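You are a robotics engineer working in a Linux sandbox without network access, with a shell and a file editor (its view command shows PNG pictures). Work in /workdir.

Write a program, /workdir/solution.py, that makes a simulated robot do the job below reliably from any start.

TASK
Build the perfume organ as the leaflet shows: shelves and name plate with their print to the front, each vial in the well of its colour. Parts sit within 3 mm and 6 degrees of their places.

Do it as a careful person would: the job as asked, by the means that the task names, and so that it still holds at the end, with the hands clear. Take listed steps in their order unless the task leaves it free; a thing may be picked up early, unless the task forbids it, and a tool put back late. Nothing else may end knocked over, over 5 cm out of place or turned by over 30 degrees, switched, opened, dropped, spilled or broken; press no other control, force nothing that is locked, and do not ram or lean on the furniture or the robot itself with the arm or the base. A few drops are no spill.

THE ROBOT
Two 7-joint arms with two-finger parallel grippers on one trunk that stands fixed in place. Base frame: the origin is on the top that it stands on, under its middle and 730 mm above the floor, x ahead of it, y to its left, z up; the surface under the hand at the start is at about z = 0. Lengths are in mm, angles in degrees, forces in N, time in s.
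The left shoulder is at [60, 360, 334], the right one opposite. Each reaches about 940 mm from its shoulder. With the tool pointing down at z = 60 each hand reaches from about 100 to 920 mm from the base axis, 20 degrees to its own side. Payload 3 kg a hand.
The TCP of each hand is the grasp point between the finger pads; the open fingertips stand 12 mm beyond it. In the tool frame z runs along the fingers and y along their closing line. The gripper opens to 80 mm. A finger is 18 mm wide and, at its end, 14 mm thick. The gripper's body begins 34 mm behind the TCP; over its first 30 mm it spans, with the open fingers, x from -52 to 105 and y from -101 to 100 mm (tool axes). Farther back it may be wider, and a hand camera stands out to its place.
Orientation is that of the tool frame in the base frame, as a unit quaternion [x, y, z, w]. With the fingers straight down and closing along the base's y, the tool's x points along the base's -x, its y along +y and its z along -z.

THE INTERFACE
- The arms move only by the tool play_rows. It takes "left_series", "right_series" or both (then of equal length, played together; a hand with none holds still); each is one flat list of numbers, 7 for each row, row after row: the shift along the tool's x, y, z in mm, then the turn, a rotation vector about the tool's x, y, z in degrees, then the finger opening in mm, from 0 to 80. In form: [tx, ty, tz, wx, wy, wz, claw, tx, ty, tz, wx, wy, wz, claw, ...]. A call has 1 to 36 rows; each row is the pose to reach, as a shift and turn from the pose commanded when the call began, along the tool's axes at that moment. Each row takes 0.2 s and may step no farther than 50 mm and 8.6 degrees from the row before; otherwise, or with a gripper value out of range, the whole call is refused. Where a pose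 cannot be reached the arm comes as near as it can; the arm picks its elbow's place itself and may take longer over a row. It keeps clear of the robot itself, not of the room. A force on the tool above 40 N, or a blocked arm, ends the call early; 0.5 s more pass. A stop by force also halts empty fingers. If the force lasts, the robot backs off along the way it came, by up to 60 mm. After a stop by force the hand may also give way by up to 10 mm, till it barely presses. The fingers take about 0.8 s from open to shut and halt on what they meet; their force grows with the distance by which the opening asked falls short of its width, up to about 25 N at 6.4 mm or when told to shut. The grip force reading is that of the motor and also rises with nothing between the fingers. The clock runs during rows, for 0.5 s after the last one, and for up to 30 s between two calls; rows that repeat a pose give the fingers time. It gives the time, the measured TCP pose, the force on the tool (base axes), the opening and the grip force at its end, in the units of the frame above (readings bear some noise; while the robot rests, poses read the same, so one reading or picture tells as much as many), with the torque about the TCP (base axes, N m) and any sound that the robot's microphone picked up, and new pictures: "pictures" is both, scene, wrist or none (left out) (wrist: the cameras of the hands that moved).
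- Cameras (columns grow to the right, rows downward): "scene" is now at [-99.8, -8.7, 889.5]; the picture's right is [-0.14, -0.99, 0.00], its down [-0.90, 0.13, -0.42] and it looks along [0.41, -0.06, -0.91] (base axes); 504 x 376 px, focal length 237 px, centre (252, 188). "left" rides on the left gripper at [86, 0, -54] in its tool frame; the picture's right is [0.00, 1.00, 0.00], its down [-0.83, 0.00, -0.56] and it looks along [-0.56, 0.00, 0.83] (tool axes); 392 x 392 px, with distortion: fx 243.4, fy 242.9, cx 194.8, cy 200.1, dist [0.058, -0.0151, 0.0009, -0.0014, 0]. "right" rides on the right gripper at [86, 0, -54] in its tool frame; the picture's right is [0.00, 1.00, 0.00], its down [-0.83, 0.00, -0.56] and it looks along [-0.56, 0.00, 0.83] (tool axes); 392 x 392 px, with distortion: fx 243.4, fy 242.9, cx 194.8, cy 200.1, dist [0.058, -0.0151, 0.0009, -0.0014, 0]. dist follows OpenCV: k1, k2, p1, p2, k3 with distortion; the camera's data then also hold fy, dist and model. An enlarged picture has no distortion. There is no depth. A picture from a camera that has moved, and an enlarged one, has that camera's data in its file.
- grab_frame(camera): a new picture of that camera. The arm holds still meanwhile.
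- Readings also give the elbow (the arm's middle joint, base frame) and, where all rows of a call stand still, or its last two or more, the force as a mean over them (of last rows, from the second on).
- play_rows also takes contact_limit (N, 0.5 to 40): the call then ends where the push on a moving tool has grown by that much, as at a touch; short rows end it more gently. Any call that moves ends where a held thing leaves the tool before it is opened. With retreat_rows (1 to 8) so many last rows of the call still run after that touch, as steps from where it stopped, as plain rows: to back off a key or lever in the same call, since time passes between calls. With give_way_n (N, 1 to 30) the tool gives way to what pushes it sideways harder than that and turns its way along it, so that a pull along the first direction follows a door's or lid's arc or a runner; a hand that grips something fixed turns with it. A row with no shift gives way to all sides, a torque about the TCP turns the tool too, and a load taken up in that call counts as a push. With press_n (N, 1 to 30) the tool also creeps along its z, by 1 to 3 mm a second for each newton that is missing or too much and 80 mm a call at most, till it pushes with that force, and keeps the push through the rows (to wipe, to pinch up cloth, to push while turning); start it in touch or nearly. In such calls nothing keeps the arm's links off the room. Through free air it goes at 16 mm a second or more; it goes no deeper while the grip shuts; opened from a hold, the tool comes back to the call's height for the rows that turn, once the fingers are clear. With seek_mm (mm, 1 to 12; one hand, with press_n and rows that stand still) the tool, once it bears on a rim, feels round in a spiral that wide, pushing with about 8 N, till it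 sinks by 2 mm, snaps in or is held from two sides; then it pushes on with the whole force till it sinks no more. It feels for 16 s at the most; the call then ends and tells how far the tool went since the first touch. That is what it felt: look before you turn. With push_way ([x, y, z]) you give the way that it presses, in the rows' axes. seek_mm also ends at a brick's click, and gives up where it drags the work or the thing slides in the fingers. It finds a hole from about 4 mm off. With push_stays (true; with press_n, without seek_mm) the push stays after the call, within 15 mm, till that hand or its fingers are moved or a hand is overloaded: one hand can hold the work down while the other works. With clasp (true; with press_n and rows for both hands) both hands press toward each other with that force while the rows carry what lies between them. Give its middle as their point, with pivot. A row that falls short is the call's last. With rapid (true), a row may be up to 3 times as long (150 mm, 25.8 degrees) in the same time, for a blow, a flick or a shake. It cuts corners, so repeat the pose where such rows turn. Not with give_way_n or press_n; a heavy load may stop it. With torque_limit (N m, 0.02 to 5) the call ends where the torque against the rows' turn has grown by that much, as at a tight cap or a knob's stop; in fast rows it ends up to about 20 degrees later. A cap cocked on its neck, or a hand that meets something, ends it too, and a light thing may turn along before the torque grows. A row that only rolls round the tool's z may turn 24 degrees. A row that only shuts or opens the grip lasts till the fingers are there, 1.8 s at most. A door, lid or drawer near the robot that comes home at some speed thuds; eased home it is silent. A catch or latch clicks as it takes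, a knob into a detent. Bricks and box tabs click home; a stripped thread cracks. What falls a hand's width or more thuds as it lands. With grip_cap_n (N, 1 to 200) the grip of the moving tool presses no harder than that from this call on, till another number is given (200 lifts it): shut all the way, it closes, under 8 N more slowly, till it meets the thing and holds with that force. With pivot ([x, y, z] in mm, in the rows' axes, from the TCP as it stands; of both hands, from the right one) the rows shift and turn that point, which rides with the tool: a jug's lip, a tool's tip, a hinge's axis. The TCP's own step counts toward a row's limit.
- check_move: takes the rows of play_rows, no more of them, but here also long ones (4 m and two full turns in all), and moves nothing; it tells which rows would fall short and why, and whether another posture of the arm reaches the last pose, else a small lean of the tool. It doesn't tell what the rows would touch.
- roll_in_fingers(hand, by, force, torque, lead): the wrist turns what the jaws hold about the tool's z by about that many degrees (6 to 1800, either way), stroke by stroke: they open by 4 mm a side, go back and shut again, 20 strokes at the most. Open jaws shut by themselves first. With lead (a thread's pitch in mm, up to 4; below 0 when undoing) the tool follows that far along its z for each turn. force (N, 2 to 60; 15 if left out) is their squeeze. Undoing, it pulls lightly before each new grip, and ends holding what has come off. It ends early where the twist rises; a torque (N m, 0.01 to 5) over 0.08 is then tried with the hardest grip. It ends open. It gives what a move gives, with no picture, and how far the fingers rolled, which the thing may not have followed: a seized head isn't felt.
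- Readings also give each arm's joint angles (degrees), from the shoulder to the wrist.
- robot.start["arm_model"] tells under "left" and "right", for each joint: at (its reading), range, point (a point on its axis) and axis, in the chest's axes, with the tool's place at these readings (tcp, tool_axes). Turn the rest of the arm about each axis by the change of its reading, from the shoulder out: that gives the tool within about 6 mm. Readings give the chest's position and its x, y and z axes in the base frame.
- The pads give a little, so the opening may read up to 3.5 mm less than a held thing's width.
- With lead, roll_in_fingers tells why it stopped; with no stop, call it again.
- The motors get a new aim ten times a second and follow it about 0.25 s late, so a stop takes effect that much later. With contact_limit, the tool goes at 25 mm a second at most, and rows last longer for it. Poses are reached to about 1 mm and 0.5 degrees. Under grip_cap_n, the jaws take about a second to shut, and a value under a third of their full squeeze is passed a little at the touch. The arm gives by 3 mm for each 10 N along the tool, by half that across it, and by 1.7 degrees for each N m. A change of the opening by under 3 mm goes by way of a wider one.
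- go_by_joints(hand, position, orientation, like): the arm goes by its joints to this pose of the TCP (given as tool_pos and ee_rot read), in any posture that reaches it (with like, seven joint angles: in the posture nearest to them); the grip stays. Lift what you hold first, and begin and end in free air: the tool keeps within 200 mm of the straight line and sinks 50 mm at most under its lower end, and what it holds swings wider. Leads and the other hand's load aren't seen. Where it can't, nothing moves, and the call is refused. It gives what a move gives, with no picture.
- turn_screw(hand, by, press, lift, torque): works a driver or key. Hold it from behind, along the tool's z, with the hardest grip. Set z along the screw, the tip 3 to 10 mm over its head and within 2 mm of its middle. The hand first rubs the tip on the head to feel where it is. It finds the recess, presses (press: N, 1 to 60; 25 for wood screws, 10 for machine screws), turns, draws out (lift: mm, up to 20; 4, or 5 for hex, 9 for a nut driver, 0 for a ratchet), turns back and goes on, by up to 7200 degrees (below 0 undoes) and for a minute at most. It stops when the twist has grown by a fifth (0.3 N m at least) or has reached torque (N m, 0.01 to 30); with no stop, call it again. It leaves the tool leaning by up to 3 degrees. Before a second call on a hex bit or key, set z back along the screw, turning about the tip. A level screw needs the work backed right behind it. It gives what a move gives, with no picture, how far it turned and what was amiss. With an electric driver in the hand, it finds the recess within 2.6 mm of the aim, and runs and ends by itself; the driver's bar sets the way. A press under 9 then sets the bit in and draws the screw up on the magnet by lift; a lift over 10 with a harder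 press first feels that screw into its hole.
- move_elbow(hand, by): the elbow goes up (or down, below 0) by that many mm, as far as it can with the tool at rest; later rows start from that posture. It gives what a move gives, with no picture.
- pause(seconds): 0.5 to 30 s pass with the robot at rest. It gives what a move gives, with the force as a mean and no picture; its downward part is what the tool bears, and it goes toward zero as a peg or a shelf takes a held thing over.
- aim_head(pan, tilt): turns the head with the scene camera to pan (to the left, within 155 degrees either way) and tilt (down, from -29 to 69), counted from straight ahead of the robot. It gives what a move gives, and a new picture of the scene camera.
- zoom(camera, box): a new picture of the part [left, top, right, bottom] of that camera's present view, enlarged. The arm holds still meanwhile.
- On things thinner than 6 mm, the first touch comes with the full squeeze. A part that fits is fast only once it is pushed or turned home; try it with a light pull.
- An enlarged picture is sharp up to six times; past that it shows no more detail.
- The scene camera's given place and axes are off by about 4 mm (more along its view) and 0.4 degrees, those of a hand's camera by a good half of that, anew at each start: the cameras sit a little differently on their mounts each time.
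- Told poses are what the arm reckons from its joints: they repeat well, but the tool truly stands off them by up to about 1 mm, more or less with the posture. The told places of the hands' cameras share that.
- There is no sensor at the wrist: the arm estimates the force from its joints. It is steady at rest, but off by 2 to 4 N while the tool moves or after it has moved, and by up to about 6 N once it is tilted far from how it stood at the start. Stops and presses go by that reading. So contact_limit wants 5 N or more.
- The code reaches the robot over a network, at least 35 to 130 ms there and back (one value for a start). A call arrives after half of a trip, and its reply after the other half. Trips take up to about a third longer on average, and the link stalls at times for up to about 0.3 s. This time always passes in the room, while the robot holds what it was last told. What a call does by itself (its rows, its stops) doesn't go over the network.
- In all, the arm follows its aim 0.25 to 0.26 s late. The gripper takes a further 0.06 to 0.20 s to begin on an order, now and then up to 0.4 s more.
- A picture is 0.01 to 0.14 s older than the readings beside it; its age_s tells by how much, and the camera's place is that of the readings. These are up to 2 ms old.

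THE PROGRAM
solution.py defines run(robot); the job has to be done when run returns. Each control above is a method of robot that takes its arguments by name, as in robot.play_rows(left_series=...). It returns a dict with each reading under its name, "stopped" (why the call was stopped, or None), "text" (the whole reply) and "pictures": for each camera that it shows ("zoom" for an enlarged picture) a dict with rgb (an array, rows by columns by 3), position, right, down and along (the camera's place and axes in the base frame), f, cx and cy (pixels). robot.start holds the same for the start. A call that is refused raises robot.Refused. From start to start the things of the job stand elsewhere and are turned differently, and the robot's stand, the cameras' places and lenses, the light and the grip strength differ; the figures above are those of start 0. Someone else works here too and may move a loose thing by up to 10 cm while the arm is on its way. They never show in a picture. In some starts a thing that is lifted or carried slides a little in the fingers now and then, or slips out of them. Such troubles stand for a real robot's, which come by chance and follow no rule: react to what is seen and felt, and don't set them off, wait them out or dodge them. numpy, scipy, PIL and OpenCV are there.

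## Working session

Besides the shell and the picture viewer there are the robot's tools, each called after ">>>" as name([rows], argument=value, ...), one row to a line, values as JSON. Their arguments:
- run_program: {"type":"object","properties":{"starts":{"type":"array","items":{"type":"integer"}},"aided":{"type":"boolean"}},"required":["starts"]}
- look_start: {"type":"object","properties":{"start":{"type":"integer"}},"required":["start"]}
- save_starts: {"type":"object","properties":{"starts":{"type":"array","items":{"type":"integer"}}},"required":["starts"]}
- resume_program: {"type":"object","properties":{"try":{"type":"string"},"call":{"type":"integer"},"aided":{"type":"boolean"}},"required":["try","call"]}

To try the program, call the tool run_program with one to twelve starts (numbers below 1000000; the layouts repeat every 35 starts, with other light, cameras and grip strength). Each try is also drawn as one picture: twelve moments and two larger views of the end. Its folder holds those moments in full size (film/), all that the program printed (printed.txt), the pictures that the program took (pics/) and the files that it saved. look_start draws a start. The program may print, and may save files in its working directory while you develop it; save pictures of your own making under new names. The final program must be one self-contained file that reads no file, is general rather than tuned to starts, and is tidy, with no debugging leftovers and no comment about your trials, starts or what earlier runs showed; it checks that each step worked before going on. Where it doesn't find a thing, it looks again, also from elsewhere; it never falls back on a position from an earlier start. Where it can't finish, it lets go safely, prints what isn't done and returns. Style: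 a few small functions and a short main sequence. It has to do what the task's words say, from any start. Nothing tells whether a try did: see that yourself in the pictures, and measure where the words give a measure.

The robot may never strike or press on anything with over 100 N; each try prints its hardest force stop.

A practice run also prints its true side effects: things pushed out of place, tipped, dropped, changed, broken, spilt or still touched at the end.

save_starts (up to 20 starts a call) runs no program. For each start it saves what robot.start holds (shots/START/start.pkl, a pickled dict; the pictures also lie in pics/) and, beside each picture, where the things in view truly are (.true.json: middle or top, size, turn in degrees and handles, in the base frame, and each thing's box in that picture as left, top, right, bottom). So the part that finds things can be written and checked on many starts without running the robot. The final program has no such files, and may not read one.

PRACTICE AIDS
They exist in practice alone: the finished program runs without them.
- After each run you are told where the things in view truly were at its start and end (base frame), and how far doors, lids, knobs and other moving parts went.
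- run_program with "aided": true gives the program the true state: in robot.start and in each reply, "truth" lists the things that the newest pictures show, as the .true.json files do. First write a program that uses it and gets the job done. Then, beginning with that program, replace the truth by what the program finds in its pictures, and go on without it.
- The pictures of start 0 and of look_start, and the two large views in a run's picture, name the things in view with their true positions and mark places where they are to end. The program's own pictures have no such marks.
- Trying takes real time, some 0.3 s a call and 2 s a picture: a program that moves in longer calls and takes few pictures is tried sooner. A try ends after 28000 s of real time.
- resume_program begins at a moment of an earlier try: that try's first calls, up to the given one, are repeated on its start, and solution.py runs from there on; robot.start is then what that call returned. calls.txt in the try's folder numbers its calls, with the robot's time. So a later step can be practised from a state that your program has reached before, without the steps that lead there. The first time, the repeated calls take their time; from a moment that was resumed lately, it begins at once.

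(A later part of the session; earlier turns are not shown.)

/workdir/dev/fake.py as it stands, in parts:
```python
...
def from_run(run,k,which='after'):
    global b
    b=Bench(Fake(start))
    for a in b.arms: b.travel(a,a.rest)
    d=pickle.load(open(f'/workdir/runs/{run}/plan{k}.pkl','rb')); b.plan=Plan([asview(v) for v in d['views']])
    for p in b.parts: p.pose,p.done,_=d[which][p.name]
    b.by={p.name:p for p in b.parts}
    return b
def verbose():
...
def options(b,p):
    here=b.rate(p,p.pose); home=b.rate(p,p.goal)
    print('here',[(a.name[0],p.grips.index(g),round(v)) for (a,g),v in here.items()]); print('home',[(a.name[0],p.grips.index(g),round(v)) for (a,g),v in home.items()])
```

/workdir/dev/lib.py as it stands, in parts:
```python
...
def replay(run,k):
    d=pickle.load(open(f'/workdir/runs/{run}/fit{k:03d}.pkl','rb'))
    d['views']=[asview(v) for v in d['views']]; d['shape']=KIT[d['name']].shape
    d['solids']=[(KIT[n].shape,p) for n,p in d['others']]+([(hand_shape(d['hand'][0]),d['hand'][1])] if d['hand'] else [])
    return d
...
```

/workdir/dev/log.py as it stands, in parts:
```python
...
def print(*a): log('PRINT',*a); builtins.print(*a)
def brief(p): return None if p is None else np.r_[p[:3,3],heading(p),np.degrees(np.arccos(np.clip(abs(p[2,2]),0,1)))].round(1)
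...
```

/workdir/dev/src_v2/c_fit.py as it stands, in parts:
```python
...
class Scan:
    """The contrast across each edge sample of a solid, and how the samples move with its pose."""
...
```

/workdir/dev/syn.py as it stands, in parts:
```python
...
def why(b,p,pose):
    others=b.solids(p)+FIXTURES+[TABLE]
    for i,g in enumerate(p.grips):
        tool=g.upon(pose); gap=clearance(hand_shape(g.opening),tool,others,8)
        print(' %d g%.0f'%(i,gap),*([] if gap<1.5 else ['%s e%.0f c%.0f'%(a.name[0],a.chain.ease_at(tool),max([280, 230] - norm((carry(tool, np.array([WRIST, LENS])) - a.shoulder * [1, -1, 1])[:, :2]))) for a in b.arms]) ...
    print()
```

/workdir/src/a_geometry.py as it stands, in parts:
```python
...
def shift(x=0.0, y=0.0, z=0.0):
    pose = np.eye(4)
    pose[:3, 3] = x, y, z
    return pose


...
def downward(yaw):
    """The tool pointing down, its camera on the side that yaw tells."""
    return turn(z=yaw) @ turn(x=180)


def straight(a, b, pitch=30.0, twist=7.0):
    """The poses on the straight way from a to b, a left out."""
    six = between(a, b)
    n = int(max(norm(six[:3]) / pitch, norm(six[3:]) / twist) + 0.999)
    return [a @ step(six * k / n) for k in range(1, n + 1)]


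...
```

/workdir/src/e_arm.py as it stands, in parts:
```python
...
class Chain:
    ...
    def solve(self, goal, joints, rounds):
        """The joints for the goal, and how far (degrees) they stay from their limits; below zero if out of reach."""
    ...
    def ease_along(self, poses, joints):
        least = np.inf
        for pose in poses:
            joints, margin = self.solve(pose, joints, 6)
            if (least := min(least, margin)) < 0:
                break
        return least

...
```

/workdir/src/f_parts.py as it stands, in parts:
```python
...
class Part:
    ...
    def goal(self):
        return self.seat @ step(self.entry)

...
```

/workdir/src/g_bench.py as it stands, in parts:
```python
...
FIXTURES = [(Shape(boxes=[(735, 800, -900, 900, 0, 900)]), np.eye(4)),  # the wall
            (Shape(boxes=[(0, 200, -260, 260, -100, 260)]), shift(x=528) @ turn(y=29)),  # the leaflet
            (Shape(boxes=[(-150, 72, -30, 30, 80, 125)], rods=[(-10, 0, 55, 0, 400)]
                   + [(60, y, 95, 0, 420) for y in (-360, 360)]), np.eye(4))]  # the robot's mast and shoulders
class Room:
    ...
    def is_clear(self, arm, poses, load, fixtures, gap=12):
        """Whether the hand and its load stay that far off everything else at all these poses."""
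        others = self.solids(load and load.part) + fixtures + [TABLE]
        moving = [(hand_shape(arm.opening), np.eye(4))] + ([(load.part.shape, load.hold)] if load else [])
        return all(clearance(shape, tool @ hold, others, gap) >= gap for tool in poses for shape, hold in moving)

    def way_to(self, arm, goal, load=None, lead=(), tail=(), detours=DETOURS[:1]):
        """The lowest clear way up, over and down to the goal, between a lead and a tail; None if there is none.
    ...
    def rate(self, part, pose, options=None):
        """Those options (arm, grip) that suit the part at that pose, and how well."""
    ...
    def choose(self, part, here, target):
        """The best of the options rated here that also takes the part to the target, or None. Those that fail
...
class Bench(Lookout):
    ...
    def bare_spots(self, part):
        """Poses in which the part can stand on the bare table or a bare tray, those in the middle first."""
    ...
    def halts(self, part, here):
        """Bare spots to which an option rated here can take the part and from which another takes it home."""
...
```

```bash
cd /workdir && sed -n '/install blue/,$p' runs/033_start15/log.txt | grep -v "^.\{12,20\} *[lr] [0-9]*  \[.*\]\s*\[.*\]$" | head -56 | cut -c1-180
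```

```text
1161  626 #505 install blue vial
1161  626 #505 route blue vial
1167  626 #507   -> left [  0.   0.  63.  -0.   0. -90.] 
1178  640 #513     l 3  [341.6, -267.6, 155.8] gap 34.0 F [0.1, 0.4, -0.1]  err [-0.   0.3 -0.2]  
1180  640 #514   fit 175 blue vial 0.83 d [-0.01  0.98  1.53  0.06 -0.24 -0.01] at [ 343.4 -302.6    9.4  -88.8    0.1]
1182  640 #516 pick left blue vial
1184  642 #518     l 3  [343.1, -302.6, 117.4] gap 34.0 F [-1.5, 0.5, -0.3]  err [-0.1  0.  -0. ]  
1185  642 #519   fit 176 blue vial 0.98 d [-0.09 -0.4   0.16  0.06  0.04 -0.  ] at [ 343.  -302.5    9.6  -88.8    0.2]
1187  644 #520     l 5  [342.6, -303.1, 86.9] gap 34.0 F [-1.0, 1.6, 0.9]  err [-0.2 -0.5  0.3]  
1189  646 #521     l 7 {'contact_limit': 7} [342.6, -302.6, 72.3] gap 34.0 F [-0.7, 0.1, 0.7]  err [-0.2 -0.  -0.3]  
1191  648 #522     l 2  [342.6, -302.6, 72.3] gap 20.0 F [-0.5, 0.1, 0.3]  err [-0.1 -0.  -0.1]  
1194  650 #523     l 7  [343.0, -302.4, 103.0] gap 20.0 F [-0.4, -0.7, 0.5]  err [0.3 0.2 0.6]  
1194  650 #523 put left
1214  661 #527   fit 177 teal shelf 0.96 d [-0.17 -0.64 -0.14  0.01  0.07 -0.14] at [361.  -40.4  31.5  20.8   0.1]
1215  661 #528   fit 178 blue vial 0.97 d [ 0.03  0.19 -0.33  0.16 -0.08  0.  ] at [413.8 -20.5 106.9  21.    0. ]
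1215  661 #528   fit 179 blue vial 0.96 d [ 0.03  0.22 -0.35  0.18 -0.08  0.  ] at [413.8 -20.5 106.9  21.    0.1]
1216  661 #528   fit 180 blue vial 0.96 d [ 0.03  0.22 -0.36  0.18 -0.08  0.  ] at [413.8 -20.4 106.9  21.    0.1]
1221  664 #529     l 10 {'contact_limit': 10} [414.0, -21.0, 124.9] gap 20.0 F [1.2, 1.9, 0.7]  err [ 0.5 -0.2  0.3]  
1222  664 #530   fit 181 teal shelf 0.86 d [-0.18  0.25  0.18  0.1   0.07 -0.03] at [360.7 -40.2  31.7  20.7   0.1]
1223  664 #531   fit 182 blue vial 0.98 d [-0.   -0.06  0.09  0.07  0.   -0.  ] at [413.9 -21.8  61.9  20.6   0.2]
1224  664 #531   fit 183 blue vial 0.98 d [ 0.   -0.06  0.11  0.1   0.    0.  ] at [413.9 -21.8  61.9  20.6   0.1]
1224  664 #531   fit 184 blue vial 0.98 d [ 0.   -0.07  0.12  0.11  0.    0.  ] at [413.9 -21.8  61.9  20.6   0.1]
1227  666 #532     l 5  [413.0, -21.1, 113.9] gap 20.0 F [-0.6, 0.3, -0.6]  err [-0.2 -0.6  0.3]  
1235  670 #533     l 16 {'contact_limit': 5} [412.2, -21.1, 101.5] gap 20.0 F [-0.5, 1.2, 2.2]  err [-1.  -0.6  2.4]  
1237  672 #534     l 2  [412.3, -20.9, 99.9] gap 34.0 F [-0.8, 0.1, 0.2]  err [ 0.1  0.2 -1.6]  
1239  674 #535     l 6  [412.5, -20.0, 129.4] gap 34.0 F [0.3, 1.0, 0.5]  err [ 0.4  0.9 -0.5]  
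1241  674 #535   fit 185 blue vial 0.00 d [ 0. -0.  0.  0.  0.  0.] at [413.1 -20.4  37.7  20.7   0. ]
1241  674 #535   fit 186 blue vial 0.00 d [ 0. -0.  0.  0.  0.  0.] at [413.1 -20.4  47.7  20.7   0. ]
1241  674 #535 PRINT the blue vial is not where it was
1241  674 #535 survey 3
1298  690 #542   NOTE blue vial [428.9 -19.5   8.1 -90.    1. ] False
1298  690 #542 install blue vial
1298  690 #542 route blue vial
1333  690 #548   -> left [   0.      0.     63.    -31.5    -9.93 -142.07] ('NOTE spot', array([350., 200.,  12.,   0.,   0.]))
1346  736 #554     l 3  [458.2, 1.1, 155.9] gap 34.0 F [-0.8, 1.1, 0.7]  err [-0.5  0.5  0.3]  
1347  736 #555   fit 187 blue vial 0.47 d [  5.53 -10.1   -0.88   1.78   0.66  -0.  ] at [418.7 -25.1   7.4 -90.    1. ]
1349  736 #557 pick left blue vial
1350  738 #559     l 3  [428.7, -42.0, 110.8] gap 34.0 F [-0.3, 2.1, 1.4]  err [ 0.4 -0.2 -0.4]  
1351  738 #560   fit 188 blue vial 0.51 d [-2.06  0.14 -0.05 -0.05 -0.11  0.  ] at [418.9 -23.    7.4 -90.    0.9]
1353  739 #561     l 5  [420.9, -28.3, 83.5] gap 34.0 F [0.9, 1.0, 1.4]  err [-0.5  0.2  0.4]  
1355  741 #562     l 7 {'contact_limit': 7} [418.8, -23.7, 70.3] gap 34.0 F [-0.4, 1.8, 0.4]  err [ 0.7 -0.1 -0.1]  
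1357  742 #563     l 2  [417.7, -23.7, 70.5] gap 26.0 F [-1.8, 0.4, 0.5]  err [-0.8 -0.1  0.1]  
1360  744 #564     l 2  [418.6, -23.6, 70.3] gap 34.2 F [-0.4, 1.4, -0.1]  err [ 0.5  0.1 -0.1]  
1360  744 #564 PRINT the fingers missed the blue vial
1360  744 #564 survey 4
1406  753 #571   NOTE blue vial [430.1 -17.1   8.1 -90.    1.3] False
1406  753 #571 install blue vial
1406  753 #571 route blue vial
1441  753 #577   -> right [   0.      0.     63.    -31.5    -9.93 -142.07] ('NOTE spot', array([350., 200.,  12.,   0.,   0.]))
1449  794 #582     r 3  [460.0, 2.4, 155.4] gap 33.9 F [2.1, -0.4, 1.2]  err [-0.1 -0.  -0.2]  
1450  794 #583   fit 189 blue vial 0.46 d [ 8.97 -9.42 -3.42 -0.02 -0.97 -0.  ] at [420.6 -26.    4.8 -90.    1.3]
1452  794 #585 pick right blue vial
1453  796 #587     r 3  [434.3, -40.8, 108.4] gap 33.9 F [0.6, 0.4, 2.3]  err [ 0.5 -0.  -0. ]  
1454  796 #588   fit 190 blue vial 0.33 d [-0.19  0.13  0.04 -0.01  0.11 -0.  ] at [420.7 -25.8   4.8 -90.    1.3]
1454  796 #588 PRINT the blue vial is not where it was
1454  796 #588 survey 5
```

```bash
cd /workdir && cat dev/sheet.py && cd dev && python3 sheet.py 033_start7 27 28 31 34 37 40; grep -n "#52[4-6]" ../runs/033_start15/log.txt | cut -c1-200
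```

```text
import sys,cv2,numpy as np
r=sys.argv[1]; ims=[cv2.imread(f'/workdir/runs/{r}/fit{int(k):03d}.jpg') for k in sys.argv[2:]]
P=[]
for im in ims:
    w=588 if im.shape[0]==588 else 756
    P+=[im[:,i:i+w] for i in range(0,im.shape[1],w)]
P=[cv2.resize(p,None,fx=500/max(p.shape),fy=500/max(p.shape),interpolation=cv2.INTER_AREA) for p in P]
c=3 if len(P)>4 else 2
M=np.zeros((-(-len(P)//c)*500,c*500,3),np.uint8)
for k,p in enumerate(P): M[k//c*500:k//c*500+p.shape[0],k%c*500:k%c*500+p.shape[1]]=p
cv2.imwrite('/workdir/dev/m.png',M)
518:1213  661 #526     l 18  [413.9, -19.8, 169.9] gap 20.0 F [0.5, 3.0, -0.8]  err [ 0.5  0.2 -0.5]  [-101, -11, 148, 133, 10, 38, -209]
```

View /workdir/dev/m.png

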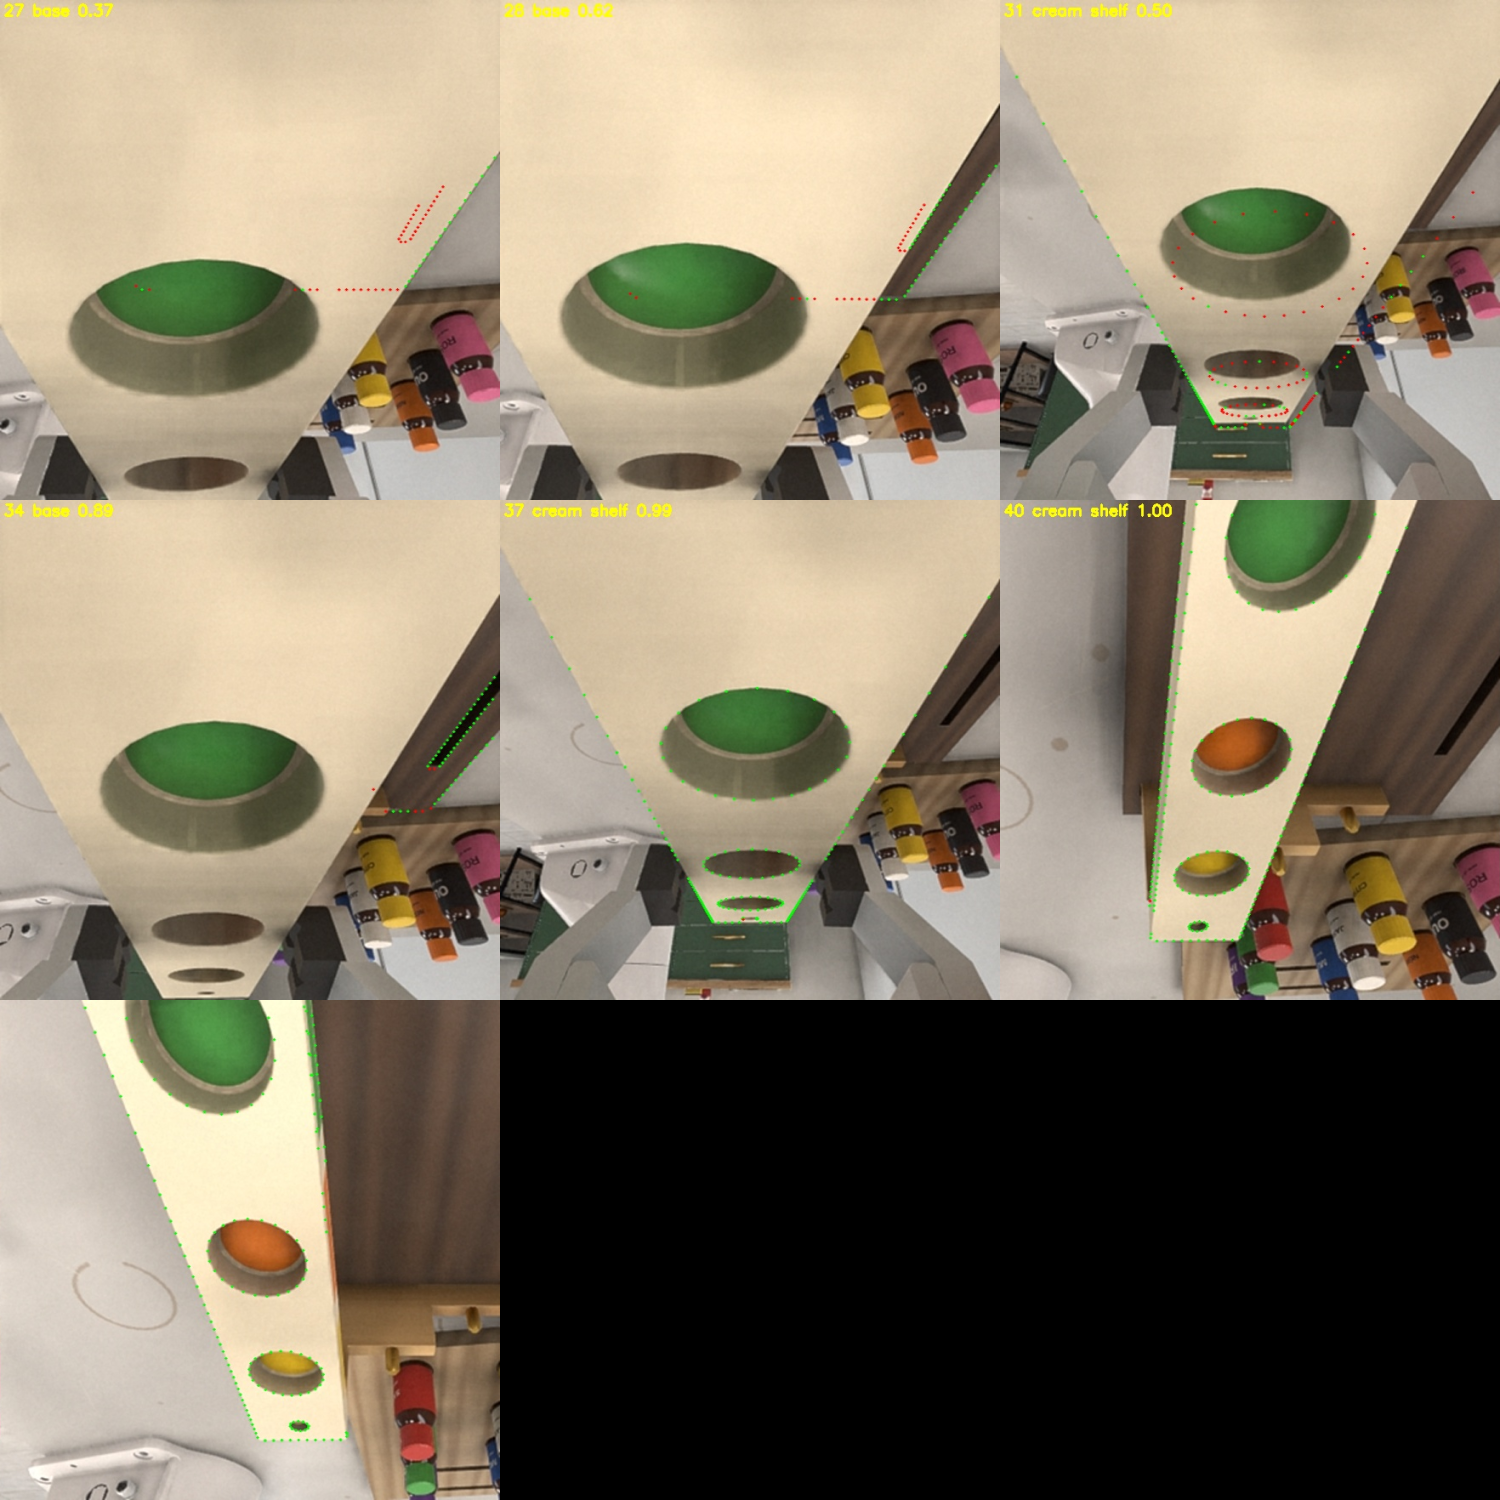

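```bash
cd /workdir/dev && grep -o " l [0-9]* .*\] *\[.*\]$" ../runs/033_start15/log.txt | awk -F'  ' '{print $2,$NF}' | sed 's/gap.*F/ /' | awk 'NR%3==0' | cut -c1-110 | tail -14; cat > t35.py <<'E'
from fake import *
import fake
b=from_run('033_start15',3,'before'); arm=b.arms[0]
print(np.degrees([arm.chain.low,arm.chain.high]))
p=b.by['blue vial']; p.pose=p.seat
tool=p.goal@shift(z=63)@downward(-90); arm.opening=34
arm.joints=np.radians([-101, -11, 148, 133, 10, 38, -209]); arm.aim=shift(z=30)@tool
arm.joints,e=arm.chain.solve(arm.aim,arm.joints,6); print(np.degrees(arm.joints),e)
for x,y in ((0,-35),(0,35),(0,0)):
    g=shift(z=85)@tool@shift(x,y); print(b.way_to(arm,g) is not None, arm.chain.ease_along(straight(arm.aim,g),arm.joints), b.is_clear(arm,[g],None,FIXTURES))
b=from_run('033_start11',2); p=b.by['cream shelf']
options(b,p)
from syn import why
why(b,p,p.pose)
E
python3 t35.py 2>&1 | cut -c1-1500
```

```text
[241.9, -0.7, 151.3]   [1.3, 0.7, 1.3] [49, -4, 14, 156, 3, 29, -8]
[340.0, -227.4, 156.8]   [0.6, 1.8, 0.8] [46, 31, 20, 104, -14, 47, 74]
[328.6, 40.7, 227.4]   [0.7, 1.8, -0.5] [26, -14, 24, 150, 8, 44, -26]
[412.9, -226.2, 156.6]   [0.2, 2.7, 1.5] [46, 36, 16, 96, -12, 50, 68]
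[346.0, 0.5, 198.4]   [-0.2, 3.1, 0.4] [-31, -20, 84, 142, 29, 44, -39]
[413.8, -280.4, 153.8]   [1.1, 1.8, 0.6] [-82, -64, 119, 74, 56, 75, 38]
[361.7, -38.9, 170.5]   [0.1, 2.3, -0.5] [-68, -13, 122, 136, 18, 38, -208]
[413.9, -19.8, 169.9]   [0.5, 3.0, -0.8] [-101, -11, 148, 133, 10, 38, -209]
[219.9, 800.3, 419.4]   [0.4, 0.9, -0.3] [-157, 63, 119, 119, -52, 100, 32]
[403.3, -37.7, 156.8]   [2.3, 1.6, 0.9] [-10, 55, 72, 107, -45, 89, 26]
[[-164.  -99. -164.    6. -164.  -33. -209.]
 [ 164.   99.  164.  174.  164.  179.  119.]]
[ -99.42  -17.07  147.7   133.35   16.64   33.21 -209.  ] -27.55009014252469
False -28.70173295469287 True
False -16.324069040013683 True
False -19.56301133312904 True
here [('l', 38, -5), ('l', 42, -5), ('r', 10, -9), ('r', 34, -9), ('r', 39, -9)]
home [('l', 1, 19), ('l', 3, 22), ('l', 4, 14), ('l', 5, 12), ('l', 6, 7), ('l', 8, 5), ('l', 9, 14), ('l', 10, 2), ('l', 11, 12), ('l', 13, 9), ('l', 14, 6), ('l', 15, 8), ('l', 16, 0), ('l', 18, -2), ('l', 19, 6), ('l', 21, 8), ('l', 23, 6), ('l', 24, 11), ('l', 25, 8), ('l', 26, 8), ('l', 27, 6), ('l', 28, 6), ('l', 29, 11), ('l', 30, 6), ('l', 31, 8), ('l', 33, 6), ('l', 34, -2), ('l', 35, 4), ('l', 36, -9), ('l', 37, 1), ('l', 39, -2), ('l', 41, 4), ('l', 43, 1), ('l', 44, 6), ('l', 45, 3), ('l', 46, 4), ('l', 47, 1), ('l', 48, 1), ('l', 49, 6), ('l', 50, 4), ('l', 51, 3), ('l', 53, 1), ('r', 0, 24), ('r', 2, 24), ('r', 4, 14), ('r', 5, 12), ('r', 6, 12), ('r', 8, 9), ('r', 9, 14), ('r', 10, 12), ('r', 11, 12), ('r', 13, 9), ('r', 14, 11), ('r', 15, 8), ('r', 16, 8), ('r', 18, 6), ('r', 19, 11), ('r', 20, 8), ('r', 21, 8), ('r', 23, 6), ('r', 24, 11), ('r', 25, 8), ('r', 26, 8), ('r', 27, 6), ('r', 28, 6), ('r', 29, 11), ('r', 30, 8), ('r', 31, 8), ('r', 33, 6), ('r', 34, 6), ('r', 35, 4), ('r',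 36, 3), ('r', 37, 1), ('r', 39, 6), ('r', 40, -1), ('r', 41, 4), ('r', 43, 1), ('r', 44, 6), ('r', 45, 3), ('r', 46, 4), ('r', 47, 1), ('r', 48, 1), ('r', 49, 6), ('r', 50, 4), ('r', 51, 3), ('r', 52, 1), ('r', 53, 1)]
 0 g-7; 1 g-7; 2 g-43; 3 g-34; 4 g-16; 5 g-50; 6 g-4; 7 g-73; 8 g7 l e-66 c-461 r e-41 c99; 9 g-16; 10 g5 l e-49 c-490 r e35 c82; 11 g-50; 12 g1; 13 g-73; 14 g3 l e0 c-455 r e39 c108; 15 g-31; 16 g8 l e-34 c-472 r e-6 c90; 17 g-33; 18 g8 l e2 c-496 r e-78 c71; 19 g8 l e-270 c-465 r e39 c108; 20 g8 l e-39 c-527 r e-20 c43; 21 g-31; 22 g5 l e2 c-585 r e-78 c-20; 23 g-33; 24 g-61; 25 g-85; 26 g-38; 27 g-85; 28 g-24; 29 g-61; 30 g-38; 31 g-85; 32 g-24; 33 g-85; 34 g8 l e-106 c-486 r e31 c78; 35 g-14; 36 g8 l e0 c-504 r e-45 c63; 37 g-32; 38 g8 l e8 c-528 r e-112 c40; 39 g8 l e-136 c-498 r e31 c75; 40 g8 l e-5 c-561 r e-46 c7; 41 g-14; 42 g8 l e8 c-620 r e-112 c-58; 43 g-32; 44 g-85; 45 g-85; 46 g-74; 47 g-79; 48 g-59; 49 g-85; 50 g-74; 51 g-85; 52 g-59; 53 g-79;
```

```bash
cd /workdir/dev && cat > t36.py <<'E'
from fake import *
import fake
b=from_run('033_start11',2); p=b.by['cream shelf']
print([(q.name,brief(q.pose)[[0,1,3]]) for q in b.parts[:6]])
here=b.rate(p,p.pose)
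sp=list(b.bare_spots(p)); print(len(sp),[tuple(brief(s)[[0,1,2,3]].round().astype(int).tolist()) for s in sp])
h=b.halts(p,here); print([(brief(s)[:4],[(a.name[0],p.grips.index(g),round(v)) for (a,g),v in b.rate(p,s,here).items()]) for s in h])
verbose()
for s in h[:3]:
    o={k:v for k,v in here.items() if k[0].name=='left'}
    print(b.choose(p,o,s) is not None)
cv2.imwrite('m.png',b.plan.rgb[...,::-1])
E
python3 t36.py 2>&1 | cut -c1-1800
```

```text
[ WARN:0@6.168] global loadsave.cpp:1063 imwrite_ Unsupported depth image for selected encoder is fallbacked to CV_8U.
[('base', array([313.94,   1.88,   1.24])), ('left side', array([218.86,  15.67,   1.09])), ('right side', array([408.43,  19.33,   1.23])), ('cream shelf', array([ 218.1 ,  342.76, -139.88])), ('rose shelf', array([415.45, 255.63, -92.36])), ('teal shelf', array([343.76, 258.78, -92.58]))]
18 [(150, 0, 0, 90), (150, 0, 0, -90), (150, -50, 0, 90), (150, -50, 0, -90), (150, 50, 0, 90), (150, 50, 0, -90), (150, -100, 0, 90), (150, -100, 0, -90), (150, 100, 0, 90), (150, 100, 0, -90), (150, -150, 0, 90), (150, -150, 0, -90), (150, -150, 0, -45), (150, 150, 0, 90), (150, 150, 0, -90), (150, -200, 0, -45), (150, -250, 0, 135), (150, -250, 0, -45)]
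[(array([150., 150.,   0.,  90.]), [('r', 10, 7)]), (array([150., -50.,   0.,  90.]), [('r', 10, 4)]), (array([150.,  50.,   0., -90.]), [('r', 34, 0), ('r', 39, -4)]), (array([ 150., -100.,    0.,  -90.]), [('r', 10, 0)]), (array([ 150., -100.,    0.,   90.]), [('r', 10, -2)]), (array([150., 100.,   0., -90.]), [('r', 10, -5), ('r', 34, -8)])]
False
False
False
```

View /workdir/dev/m.png

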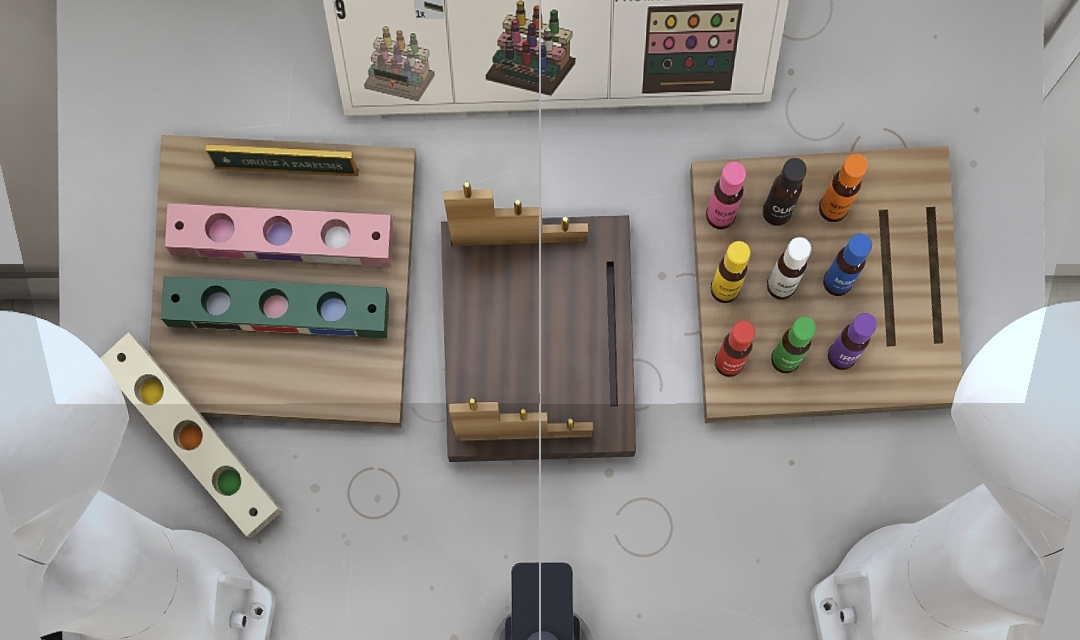

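```bash
cd /workdir && grep -B16 "PRINT the right side does not" runs/033_start12/log.txt | grep -v "l [0-9]  \[" | awk 'NR<3' | cut -c1-170;  grep -B5 -A5 "PRINT the right side is not" runs/033_start12/log.txt | cut -c1-170; sed -n '/PRINT the right side is not/,/PRINT the right side does/p' runs/033_start12/log.txt | grep "fit\|touch\|put\|->" | head -22 | cut -c1-170; echo; grep -B9 -A6 "PRINT the cream" runs/033_start15/log.txt | cut -c1-170; echo;  grep -B7 -A5 "PRINT the teal" runs/033_start16/log.txt | cut -c1-170
```

```text
 342  170 #90     r 3  [473.9, -121.3, 95.3] gap 7.5 F [-0.8, 0.5, -0.1]  err [-0.4 -0.  -0.3]  
 345  172 #91     r 10 {'contact_limit': 5} [474.1, -121.2, 92.0] gap 7.4 F [-0.6, 0.7, 0.6] stopped in row 7 (right hand): touch err [-0.2  0.1  4.9]  
 198   89 #52   sits [ 0.48  0.31 -1.11 -0.08 -0.18 -0.19]
 198   89 #52 install right side
 198   89 #52 route right side
 202   89 #54   -> right [  0.    33.    75.    15.69 -15.69  89.  ] 
 210   89 #54   fit 13 right side 0.00 d [ 0.  0.  0. -0.  0.  0.] at [ 367.5 -355.2    3.7  -91.9    0.2]
 210   89 #54 PRINT the right side is not where it was
 210   89 #54 survey 2
 226  108 #57     r 2  [220.1, -800.3, 419.8] gap 24.4 F [-0.4, 1.6, -1.4]  err [ 0.1 -0.3 -0.2]  [-31, -20, -34, 123, -11, 74, -1]
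 260  108 #61   NOTE right side [ 367.6 -355.3    3.6  -91.9    0.2] False
 260  108 #61 install right side
 260  108 #61 route right side
 286  108 #63   -> right [  0.    33.    75.   -15.69 -15.69 -89.  ] 
 294  144 #69   fit 14 right side 0.90 d [ 2.25 -4.65  0.39 -0.06  0.03 -0.31] at [ 362.9 -357.4    4.   -92.3    0.2]
 298  146 #74   fit 15 right side 1.00 d [-0.36 -0.04  0.03 -0.01 -0.    0.03] at [ 362.8 -357.1    4.1  -92.2    0.2]
 308  154 #78 put right
 316  157 #81   fit 16 base 0.89 d [ 2.89  0.28 -0.74 -0.03 -0.05  0.05] at [416.  -30.7   0.3 -84.9   0.1]
 318  157 #82   fit 17 right side 0.97 d [-0.39  0.33  0.12 -0.1   0.01 -0.21] at [ 439.2 -120.5   78.   -85.2    0.4]
 318  157 #82   fit 18 right side 1.00 d [-0.36  0.4   0.7  -0.16 -0.01 -0.21] at [ 439.3 -120.5   78.5  -85.2    0.5]
 318  157 #82   fit 19 right side 1.00 d [-0.37  0.19  0.27 -0.62 -0.01 -0.2 ] at [ 439.1 -120.5   78.1  -85.2    1. ]
 325  161 #84   fit 20 base 0.95 d [-0.26  0.25  0.05 -0.05 -0.   -0.02] at [416.2 -30.4   0.3 -84.9   0. ]
 326  161 #85   fit 21 right side 0.99 d [ 0.1   0.02  0.13 -0.12 -0.12 -0.08] at [ 440.5 -123.9   30.6  -84.8    0.2]
 326  161 #85   fit 22 right side 0.99 d [ 0.1  -0.    0.47 -0.25 -0.12 -0.08] at [ 440.4 -123.9   31.   -84.8    0.3]
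 327  161 #85   fit 23 right side 0.99 d [ 0.1  -0.16  0.23 -0.56 -0.12 -0.07] at [ 440.3 -123.9   30.7  -84.7    0.6]
 334  165 #87     r 10 {'contact_limit': 5} [473.9, -120.4, 91.8] gap 7.5 F [-0.9, 0.5, 1.5] stopped in row 7 (right hand): touch err [-0.3  0.2  4.7]  
 340  168 #89     r 10 {'contact_limit': 5} [474.1, -120.3, 91.9] gap 7.5 F [-1.4, -0.1, 0.9] stopped in row 6 (right hand): touch err [ 0.2 -0.1  4.8]  
 345  172 #91     r 10 {'contact_limit': 5} [474.1, -121.2, 92.0] gap 7.4 F [-0.6, 0.7, 0.6] stopped in row 7 (right hand): touch err [-0.2  0.1  4.9]  
 351  175 #93     r 10 {'contact_limit': 5} [474.8, -120.0, 92.0] gap 7.5 F [-0.4, 0.0, 0.0] stopped in row 7 (right hand): touch err [ 0.1 -0.1  4.9]  
 357  178 #95     r 10 {'contact_limit': 5} [473.4, -121.0, 91.9] gap 7.4 F [-1.0, 1.1, 0.4] stopped in row 8 (right hand): touch err [ 0.2 -0.3  4.8]  
 362  181 #97     r 10 {'contact_limit': 5} [475.2, -120.6, 92.0] gap 7.5 F [-0.1, 1.3, 1.3] stopped in row 8 (right hand): touch err [0.  0.6 4.9]  
 368  185 #99     r 10 {'contact_limit': 5} [473.7, -118.5, 90.7] gap 7.5 F [-0.9, 2.3, 0.5] stopped in row 8 (right hand): touch err [-0.2  0.9  3.6]  
 374  188 #101     r 10 {'contact_limit': 5} [473.7, -122.2, 92.2] gap 7.5 F [-2.3, 0.4, 0.1] stopped in row 8 (right hand): touch err [ 0.1 -0.5  5.1]  
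 380  191 #103     r 10 {'contact_limit': 5} [475.4, -120.4, 92.0] gap 7.4 F [-2.1, -0.1, 0.8] stopped in row 7 (right hand): touch err [-0.1 -0.3  4.9]  
 385  195 #105     r 10 {'contact_limit': 5} [473.5, -119.7, 92.1] gap 7.4 F [-1.0, 0.2, 0.3] stopped in row 7 (right hand): touch err [0.7 0.3 5. ]  

 346  170 #117     r 7  [171.0, 190.6, 53.4] gap 42.6 F [0.4, -1.6, -0.5]  err [-0.  -0.1 -0.2]  
 346  170 #117 put right
 352  173 #119     r 10  [249.9, 13.4, 175.4] gap 42.6 F [1.5, -0.7, -1.6]  err [-0.8 -0.2 -0.2]  [70, -8, -9, 158, -47, 19, 84]
 353  173 #120   fit 27 base 0.85 d [-1.52 -0.69 -0.15  0.14  0.11 -0.03] at [350.1 -14.4   0.3  20.7   0.2]
 353  173 #120   fit 28 left side 0.92 d [ 0.12 -0.28  0.21  0.08  0.11 -0.09] at [256.2 -33.1   5.7  20.6   0.1]
 353  173 #120   fit 29 right side 0.94 d [ 0.26  0.03 -0.    0.23  0.06 -0.12] at [433.8  34.3   5.9  20.6   0.2]
 355  173 #121   fit 30 cream shelf 0.17 d [ 0.02  0.09 -0.18 -0.11 -0.09  0.03] at [329.2  43.7 157.7  20.8   0.4]
 356  173 #121   fit 31 cream shelf 0.18 d [-1.73 -0.05  4.67 -0.15 -0.65 -0.11] at [327.6  42.9 162.6  20.7   1. ]
 356  173 #121   fit 32 cream shelf 0.08 d [-2.12 -0.    2.62 -0.01  5.11  0.01] at [327.2  42.8 160.5  20.8   4.8]
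 356  173 #121 PRINT the cream shelf lies badly in the hand
 358  175 #122     r 2  [249.8, 13.6, 175.4] gap 42.6 F [1.2, -1.0, -2.0]  err [-0.5  0.1 -0.1]  
 358  175 #122 survey 2
 367  180 #124     r 19  [497.3, -380.2, 231.9] gap 41.7 F [0.5, -1.1, -2.1]  err [-1.5 -0.2  1.9]  [36, -18, -39, 154, -48, 33, 79]
 382  180 #128   NOTE cream shelf [ 559.6 -437.6  214.2  -42.4    0.2] False
 382  180 #128 install cream shelf
 382  180 #128 route cream shelf

 537  288 #208   -> right [28.  0. 19. -0. -0. 90.] ('NOTE spot', array([350., 300.,  12.,  45.,   0.]))
 546  300 #210     r 36  [152.6, 112.0, 101.7] gap 42.0 F [-0.5, 0.6, -1.1]  err [ 1.7 -0.9 -2.4]  [58, 15, 19, 141, -11, 26, 87]
 549  302 #213     r 2  [151.5, 77.3, 104.0] gap 42.0 F [-0.1, 0.8, -0.9]  err [ 0.8 -0.6 -0.2]  
 552  302 #214   fit 63 teal shelf 1.00 d [-0.01  0.8   0.29  0.9   0.02 -0.04] at [149.8  49.8   0.5  89.7   0.9]
 553  302 #216 pick right teal shelf
 555  304 #218     r 3  [150.7, 78.3, 64.7] gap 42.0 F [-2.2, 1.3, -1.3]  err [-0.2  0.3  0.3]  
 557  304 #219   fit 64 teal shelf 0.13 d [-0.01 -1.47  0.09  0.03  0.04  0.06] at [151.3  49.8   0.6  89.8   0.9]
 557  304 #219 PRINT the teal shelf is not where it was
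 557  304 #219 survey 2
 565  312 #221     r 35  [220.2, -800.5, 418.9] gap 42.0 F [-0.4, 1.3, -2.7]  err [ 0.2 -0.5 -1.1]  [-18, -24, -45, 123, -17, 75, 4]
 601  312 #225   NOTE teal shelf [117.8   0.3   5.2  92.7   3.9] False
 601  312 #225 install teal shelf
 601  312 #225 route teal shelf
```

```bash
cd /workdir && sed -n '/PRINT the right side does/,/sits/p' runs/033_start12/log.txt | cut -c1-170 | head -40; cd dev; python3 sheet.py 033_start12 16 17 20 21
```

```text
 385  195 #105 PRINT the right side does not go in
 387  196 #106     r 2  [473.5, -119.7, 92.1] gap 7.5 F [-0.5, 0.3, 0.0]  err [0. 0. 0.]  
 387  196 #106 survey 3
 395  199 #108     r 14  [430.6, -379.8, 229.7] gap 7.5 F [0.0, 2.2, -0.6]  err [-0.7  0.2 -0.3]  [0, -9, -6, 143, 7, 68, 15]
 408  199 #112   NOTE right side [ 397.7 -364.2  157.  -115.     3.2] False
 408  199 #112 install right side
 408  199 #112 route right side
 421  199 #113   -> right [  0.01  32.3   74.61 -15.47 -15.38 -89.03] 
 421  199 #113 put right
 427  211 #115     r 11  [472.5, -120.7, 150.9] gap 7.5 F [-0.9, -0.4, -0.7]  err [-0.3  0.  -0. ]  [18, 14, 10, 128, 6, 57, 19]
 428  211 #116   fit 24 base 0.96 d [ 0.61 -0.29  0.03 -0.06 -0.1   0.04] at [416.  -31.    0.3 -84.8   0.1]
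 430  211 #117   fit 25 right side 0.99 d [ 0.05  0.01  0.12 -0.11 -0.06 -0.04] at [ 440.3 -123.7   76.4  -85.1    0.4]
 430  211 #117   fit 26 right side 0.99 d [ 0.04 -0.03  0.22 -0.2  -0.06 -0.03] at [ 440.2 -123.7   76.5  -85.1    0.4]
 430  211 #117   fit 27 right side 0.99 d [ 0.05 -0.15  0.01 -0.44 -0.06 -0.03] at [ 440.1 -123.7   76.3  -85.1    0.6]
 435  215 #118     r 10 {'contact_limit': 10} [472.3, -121.4, 104.8] gap 7.5 F [-1.3, 0.1, -1.3]  err [-0.2 -0.1 -0.1]  
 436  215 #119   fit 28 base 0.94 d [-0.59  0.37  0.11 -0.06 -0.02  0.01] at [416.3 -30.4   0.5 -84.8   0.1]
 437  215 #120   fit 29 right side 1.00 d [ 0.06 -0.02  0.07 -0.04 -0.02 -0.03] at [ 440.5 -124.2   30.3  -85.1    0.3]
 438  215 #120   fit 30 right side 1.00 d [ 0.06 -0.04  0.11 -0.07 -0.01 -0.03] at [ 440.5 -124.2   30.3  -85.1    0.3]
 438  215 #120   fit 31 right side 1.00 d [ 0.06 -0.07  0.07 -0.13 -0.02 -0.03] at [ 440.4 -124.2   30.3  -85.1    0.2]
 441  218 #121     r 6  [474.4, -121.1, 95.6] gap 7.5 F [-1.2, 0.4, -1.0]  err [ 0.2 -0.6 -0. ]  
 445  220 #122     r 10 {'contact_limit': 5} [474.4, -119.8, 91.9] gap 7.5 F [-0.9, 0.8, 0.4] stopped in row 8 (right hand): touch err [0.2 0.7 4.8]  
 448  221 #123     r 3  [474.3, -121.1, 95.1] gap 7.5 F [-0.4, 1.2, -1.3]  err [ 0.5 -0.9 -0.5]  
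 451  223 #124     r 10 {'contact_limit': 5} [474.0, -120.7, 91.9] gap 7.4 F [-0.5, 1.6, 0.4] stopped in row 8 (right hand): touch err [ 0.2 -0.5  4.8]  
 453  224 #125     r 3  [474.1, -121.1, 94.9] gap 7.5 F [-0.3, 1.2, -0.6]  err [-0.2  0.1 -0.7]  
 456  226 #126     r 10 {'contact_limit': 5} [474.0, -120.9, 92.1] gap 7.4 F [-1.2, 0.8, 0.6] stopped in row 7 (right hand): touch err [-0.3  0.3  5. ]  
 458  227 #127     r 3  [474.7, -119.9, 95.1] gap 7.5 F [-1.1, 0.3, -0.8]  err [-0.  -0.1 -0.5]  
 461  229 #128     r 10 {'contact_limit': 5} [475.0, -120.0, 91.9] gap 7.5 F [-1.3, 0.1, 1.2] stopped in row 6 (right hand): touch err [ 0.3 -0.2  4.8]  
 463  230 #129     r 3  [473.1, -120.6, 95.4] gap 7.5 F [-0.7, 0.8, -0.5]  err [-0.1  0.1 -0.2]  
 467  233 #130     r 10 {'contact_limit': 5} [473.2, -120.6, 92.1] gap 7.4 F [-1.5, 0.4, 0.8] stopped in row 8 (right hand): touch err [-0.   0.1  5. ]  
 469  234 #131     r 3  [474.4, -121.1, 94.8] gap 7.5 F [-2.1, 1.3, -1.0]  err [-0.7  0.  -0.8]  
 473  236 #132     r 10 {'contact_limit': 5} [475.2, -120.9, 91.8] gap 7.5 F [-1.8, 0.8, 0.6] stopped in row 8 (right hand): touch err [0.1 0.2 4.7]  
 475  237 #133     r 3  [473.9, -119.6, 95.2] gap 7.5 F [-0.4, 1.5, -1.0]  err [ 0.  -0.3 -0.4]  
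 479  240 #134     r 10 {'contact_limit': 5} [473.8, -119.1, 87.6] gap 7.5 F [-2.1, 2.9, -0.5]  err [-0.1  0.2  0.5]  
 482  241 #135     r 4  [476.9, -119.0, 88.6] gap 7.5 F [-2.8, 1.9, -1.6]  err [-0.3  0.  -0. ]  
 486  244 #136     r 10  [473.6, -119.3, 86.9] gap 7.5 F [-1.5, 1.5, 0.4]  err [ 0.4  0.1 -0.1]  [18, 22, 10, 128, 5, 49, 18]
 491  246 #137     r 9 {'contact_limit': 5} [473.2, -119.0, 81.1] gap 7.5 F [-0.6, 1.9, 3.0]  err [0.5 0.4 1.6]  
 492  247 #138     r 2  [472.4, -120.2, 79.2] gap 24.4 F [-0.6, 0.4, -0.4]  err [-0.8 -1.2 -1.9]  
 494  249 #139     r 6  [482.6, -119.3, 107.6] gap 24.4 F [-0.4, 0.4, -1.8]  err [0.3 0.  0.1]  
 496  251 #141     r 4  [475.8, -154.9, 166.1] gap 24.4 F [-0.5, 0.4, -0.4]  err [-0.1  0.6  0.2]  
 498  252 #144     r 3  [469.6, -85.2, 166.3] gap 24.4 F [-0.9, 0.4, -0.1]  err [0.  0.6 0.3]  
```

View /workdir/dev/m.png

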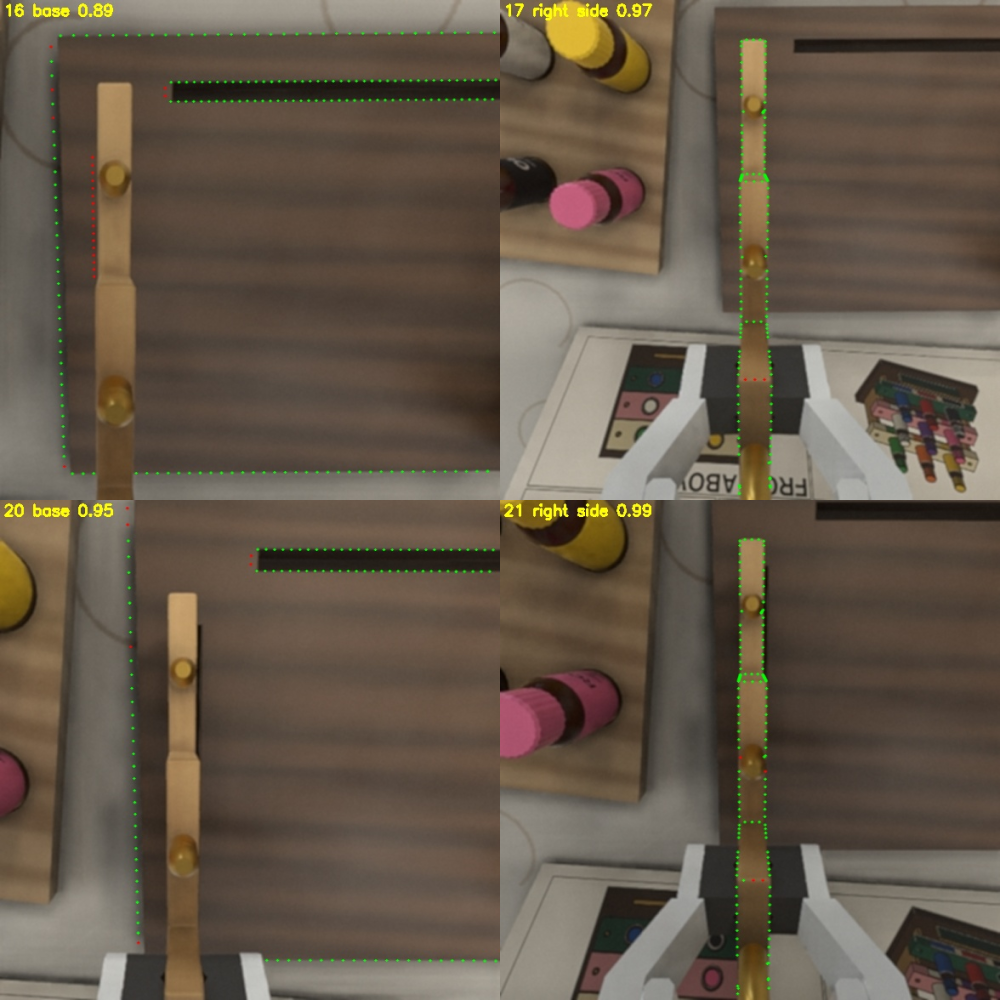

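```bash
cd /workdir/dev && cat > t37.py <<'E'
from lib import *
for k in (16,20):
    d=replay('033_start12',k); v=d['views'][0]
    s=Scan(d['shape'],d['guess'],v,d['solids'],15)
    print(k,len(s.at),s.scale,brief(d['guess']),np.sqrt(np.diag(d['doubt'])))
    lat=np.abs(s.slopes[:,0])>0.7*s.scale
    for name,m in (('outer',lat&(s.local[:,0]>110)),('slot',lat&(s.local[:,0]>85)&(s.local[:,0]<110)),('pend',lat&(s.local[:,0]<85))):
        if m.any():
            xs=np.arange(-4,4.1,.5); idx=np.clip(np.rint(xs[:,None]*s.slopes[m,0]).astype(int)+s.reach,0,2*s.reach)
            print(name,m.sum(),np.unique(s.local[m][:,[0,2]].round(1),axis=0).tolist(),(s.contrast[m][np.arange(m.sum()),idx].mean(1)*100).round().astype(int))
E
python3 t37.py
```

```text
16 191 1.5983322132940645 [415.43 -27.8    1.   -84.91   0.     0.  ] [4.   4.   1.   0.25 0.25 1.33]
outer 36 [[114.9, 16.0]] [14 14 14 14 16 22 42 59 64 59 53 65 68 69 69 68 65]
pend 2 [[70.4, 16.0]] [13 10 19 25 27 21 66 87 91 89 80 54  8 15 16 11  9]
20 117 1.5928029937227506 [415.96 -30.66   0.26 -84.86   0.     0.  ] [1.   1.   1.   0.25 0.25 0.33]
outer 35 [[114.9, 16.0]] [34 53 63 63 58 65 68 69 68 66 62 58 53 49 45 38 33]
pend 2 [[70.4, 16.0]] [61 84 91 86 69 30  4 10 15 11  6  5  6  6 11  7  2]
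```

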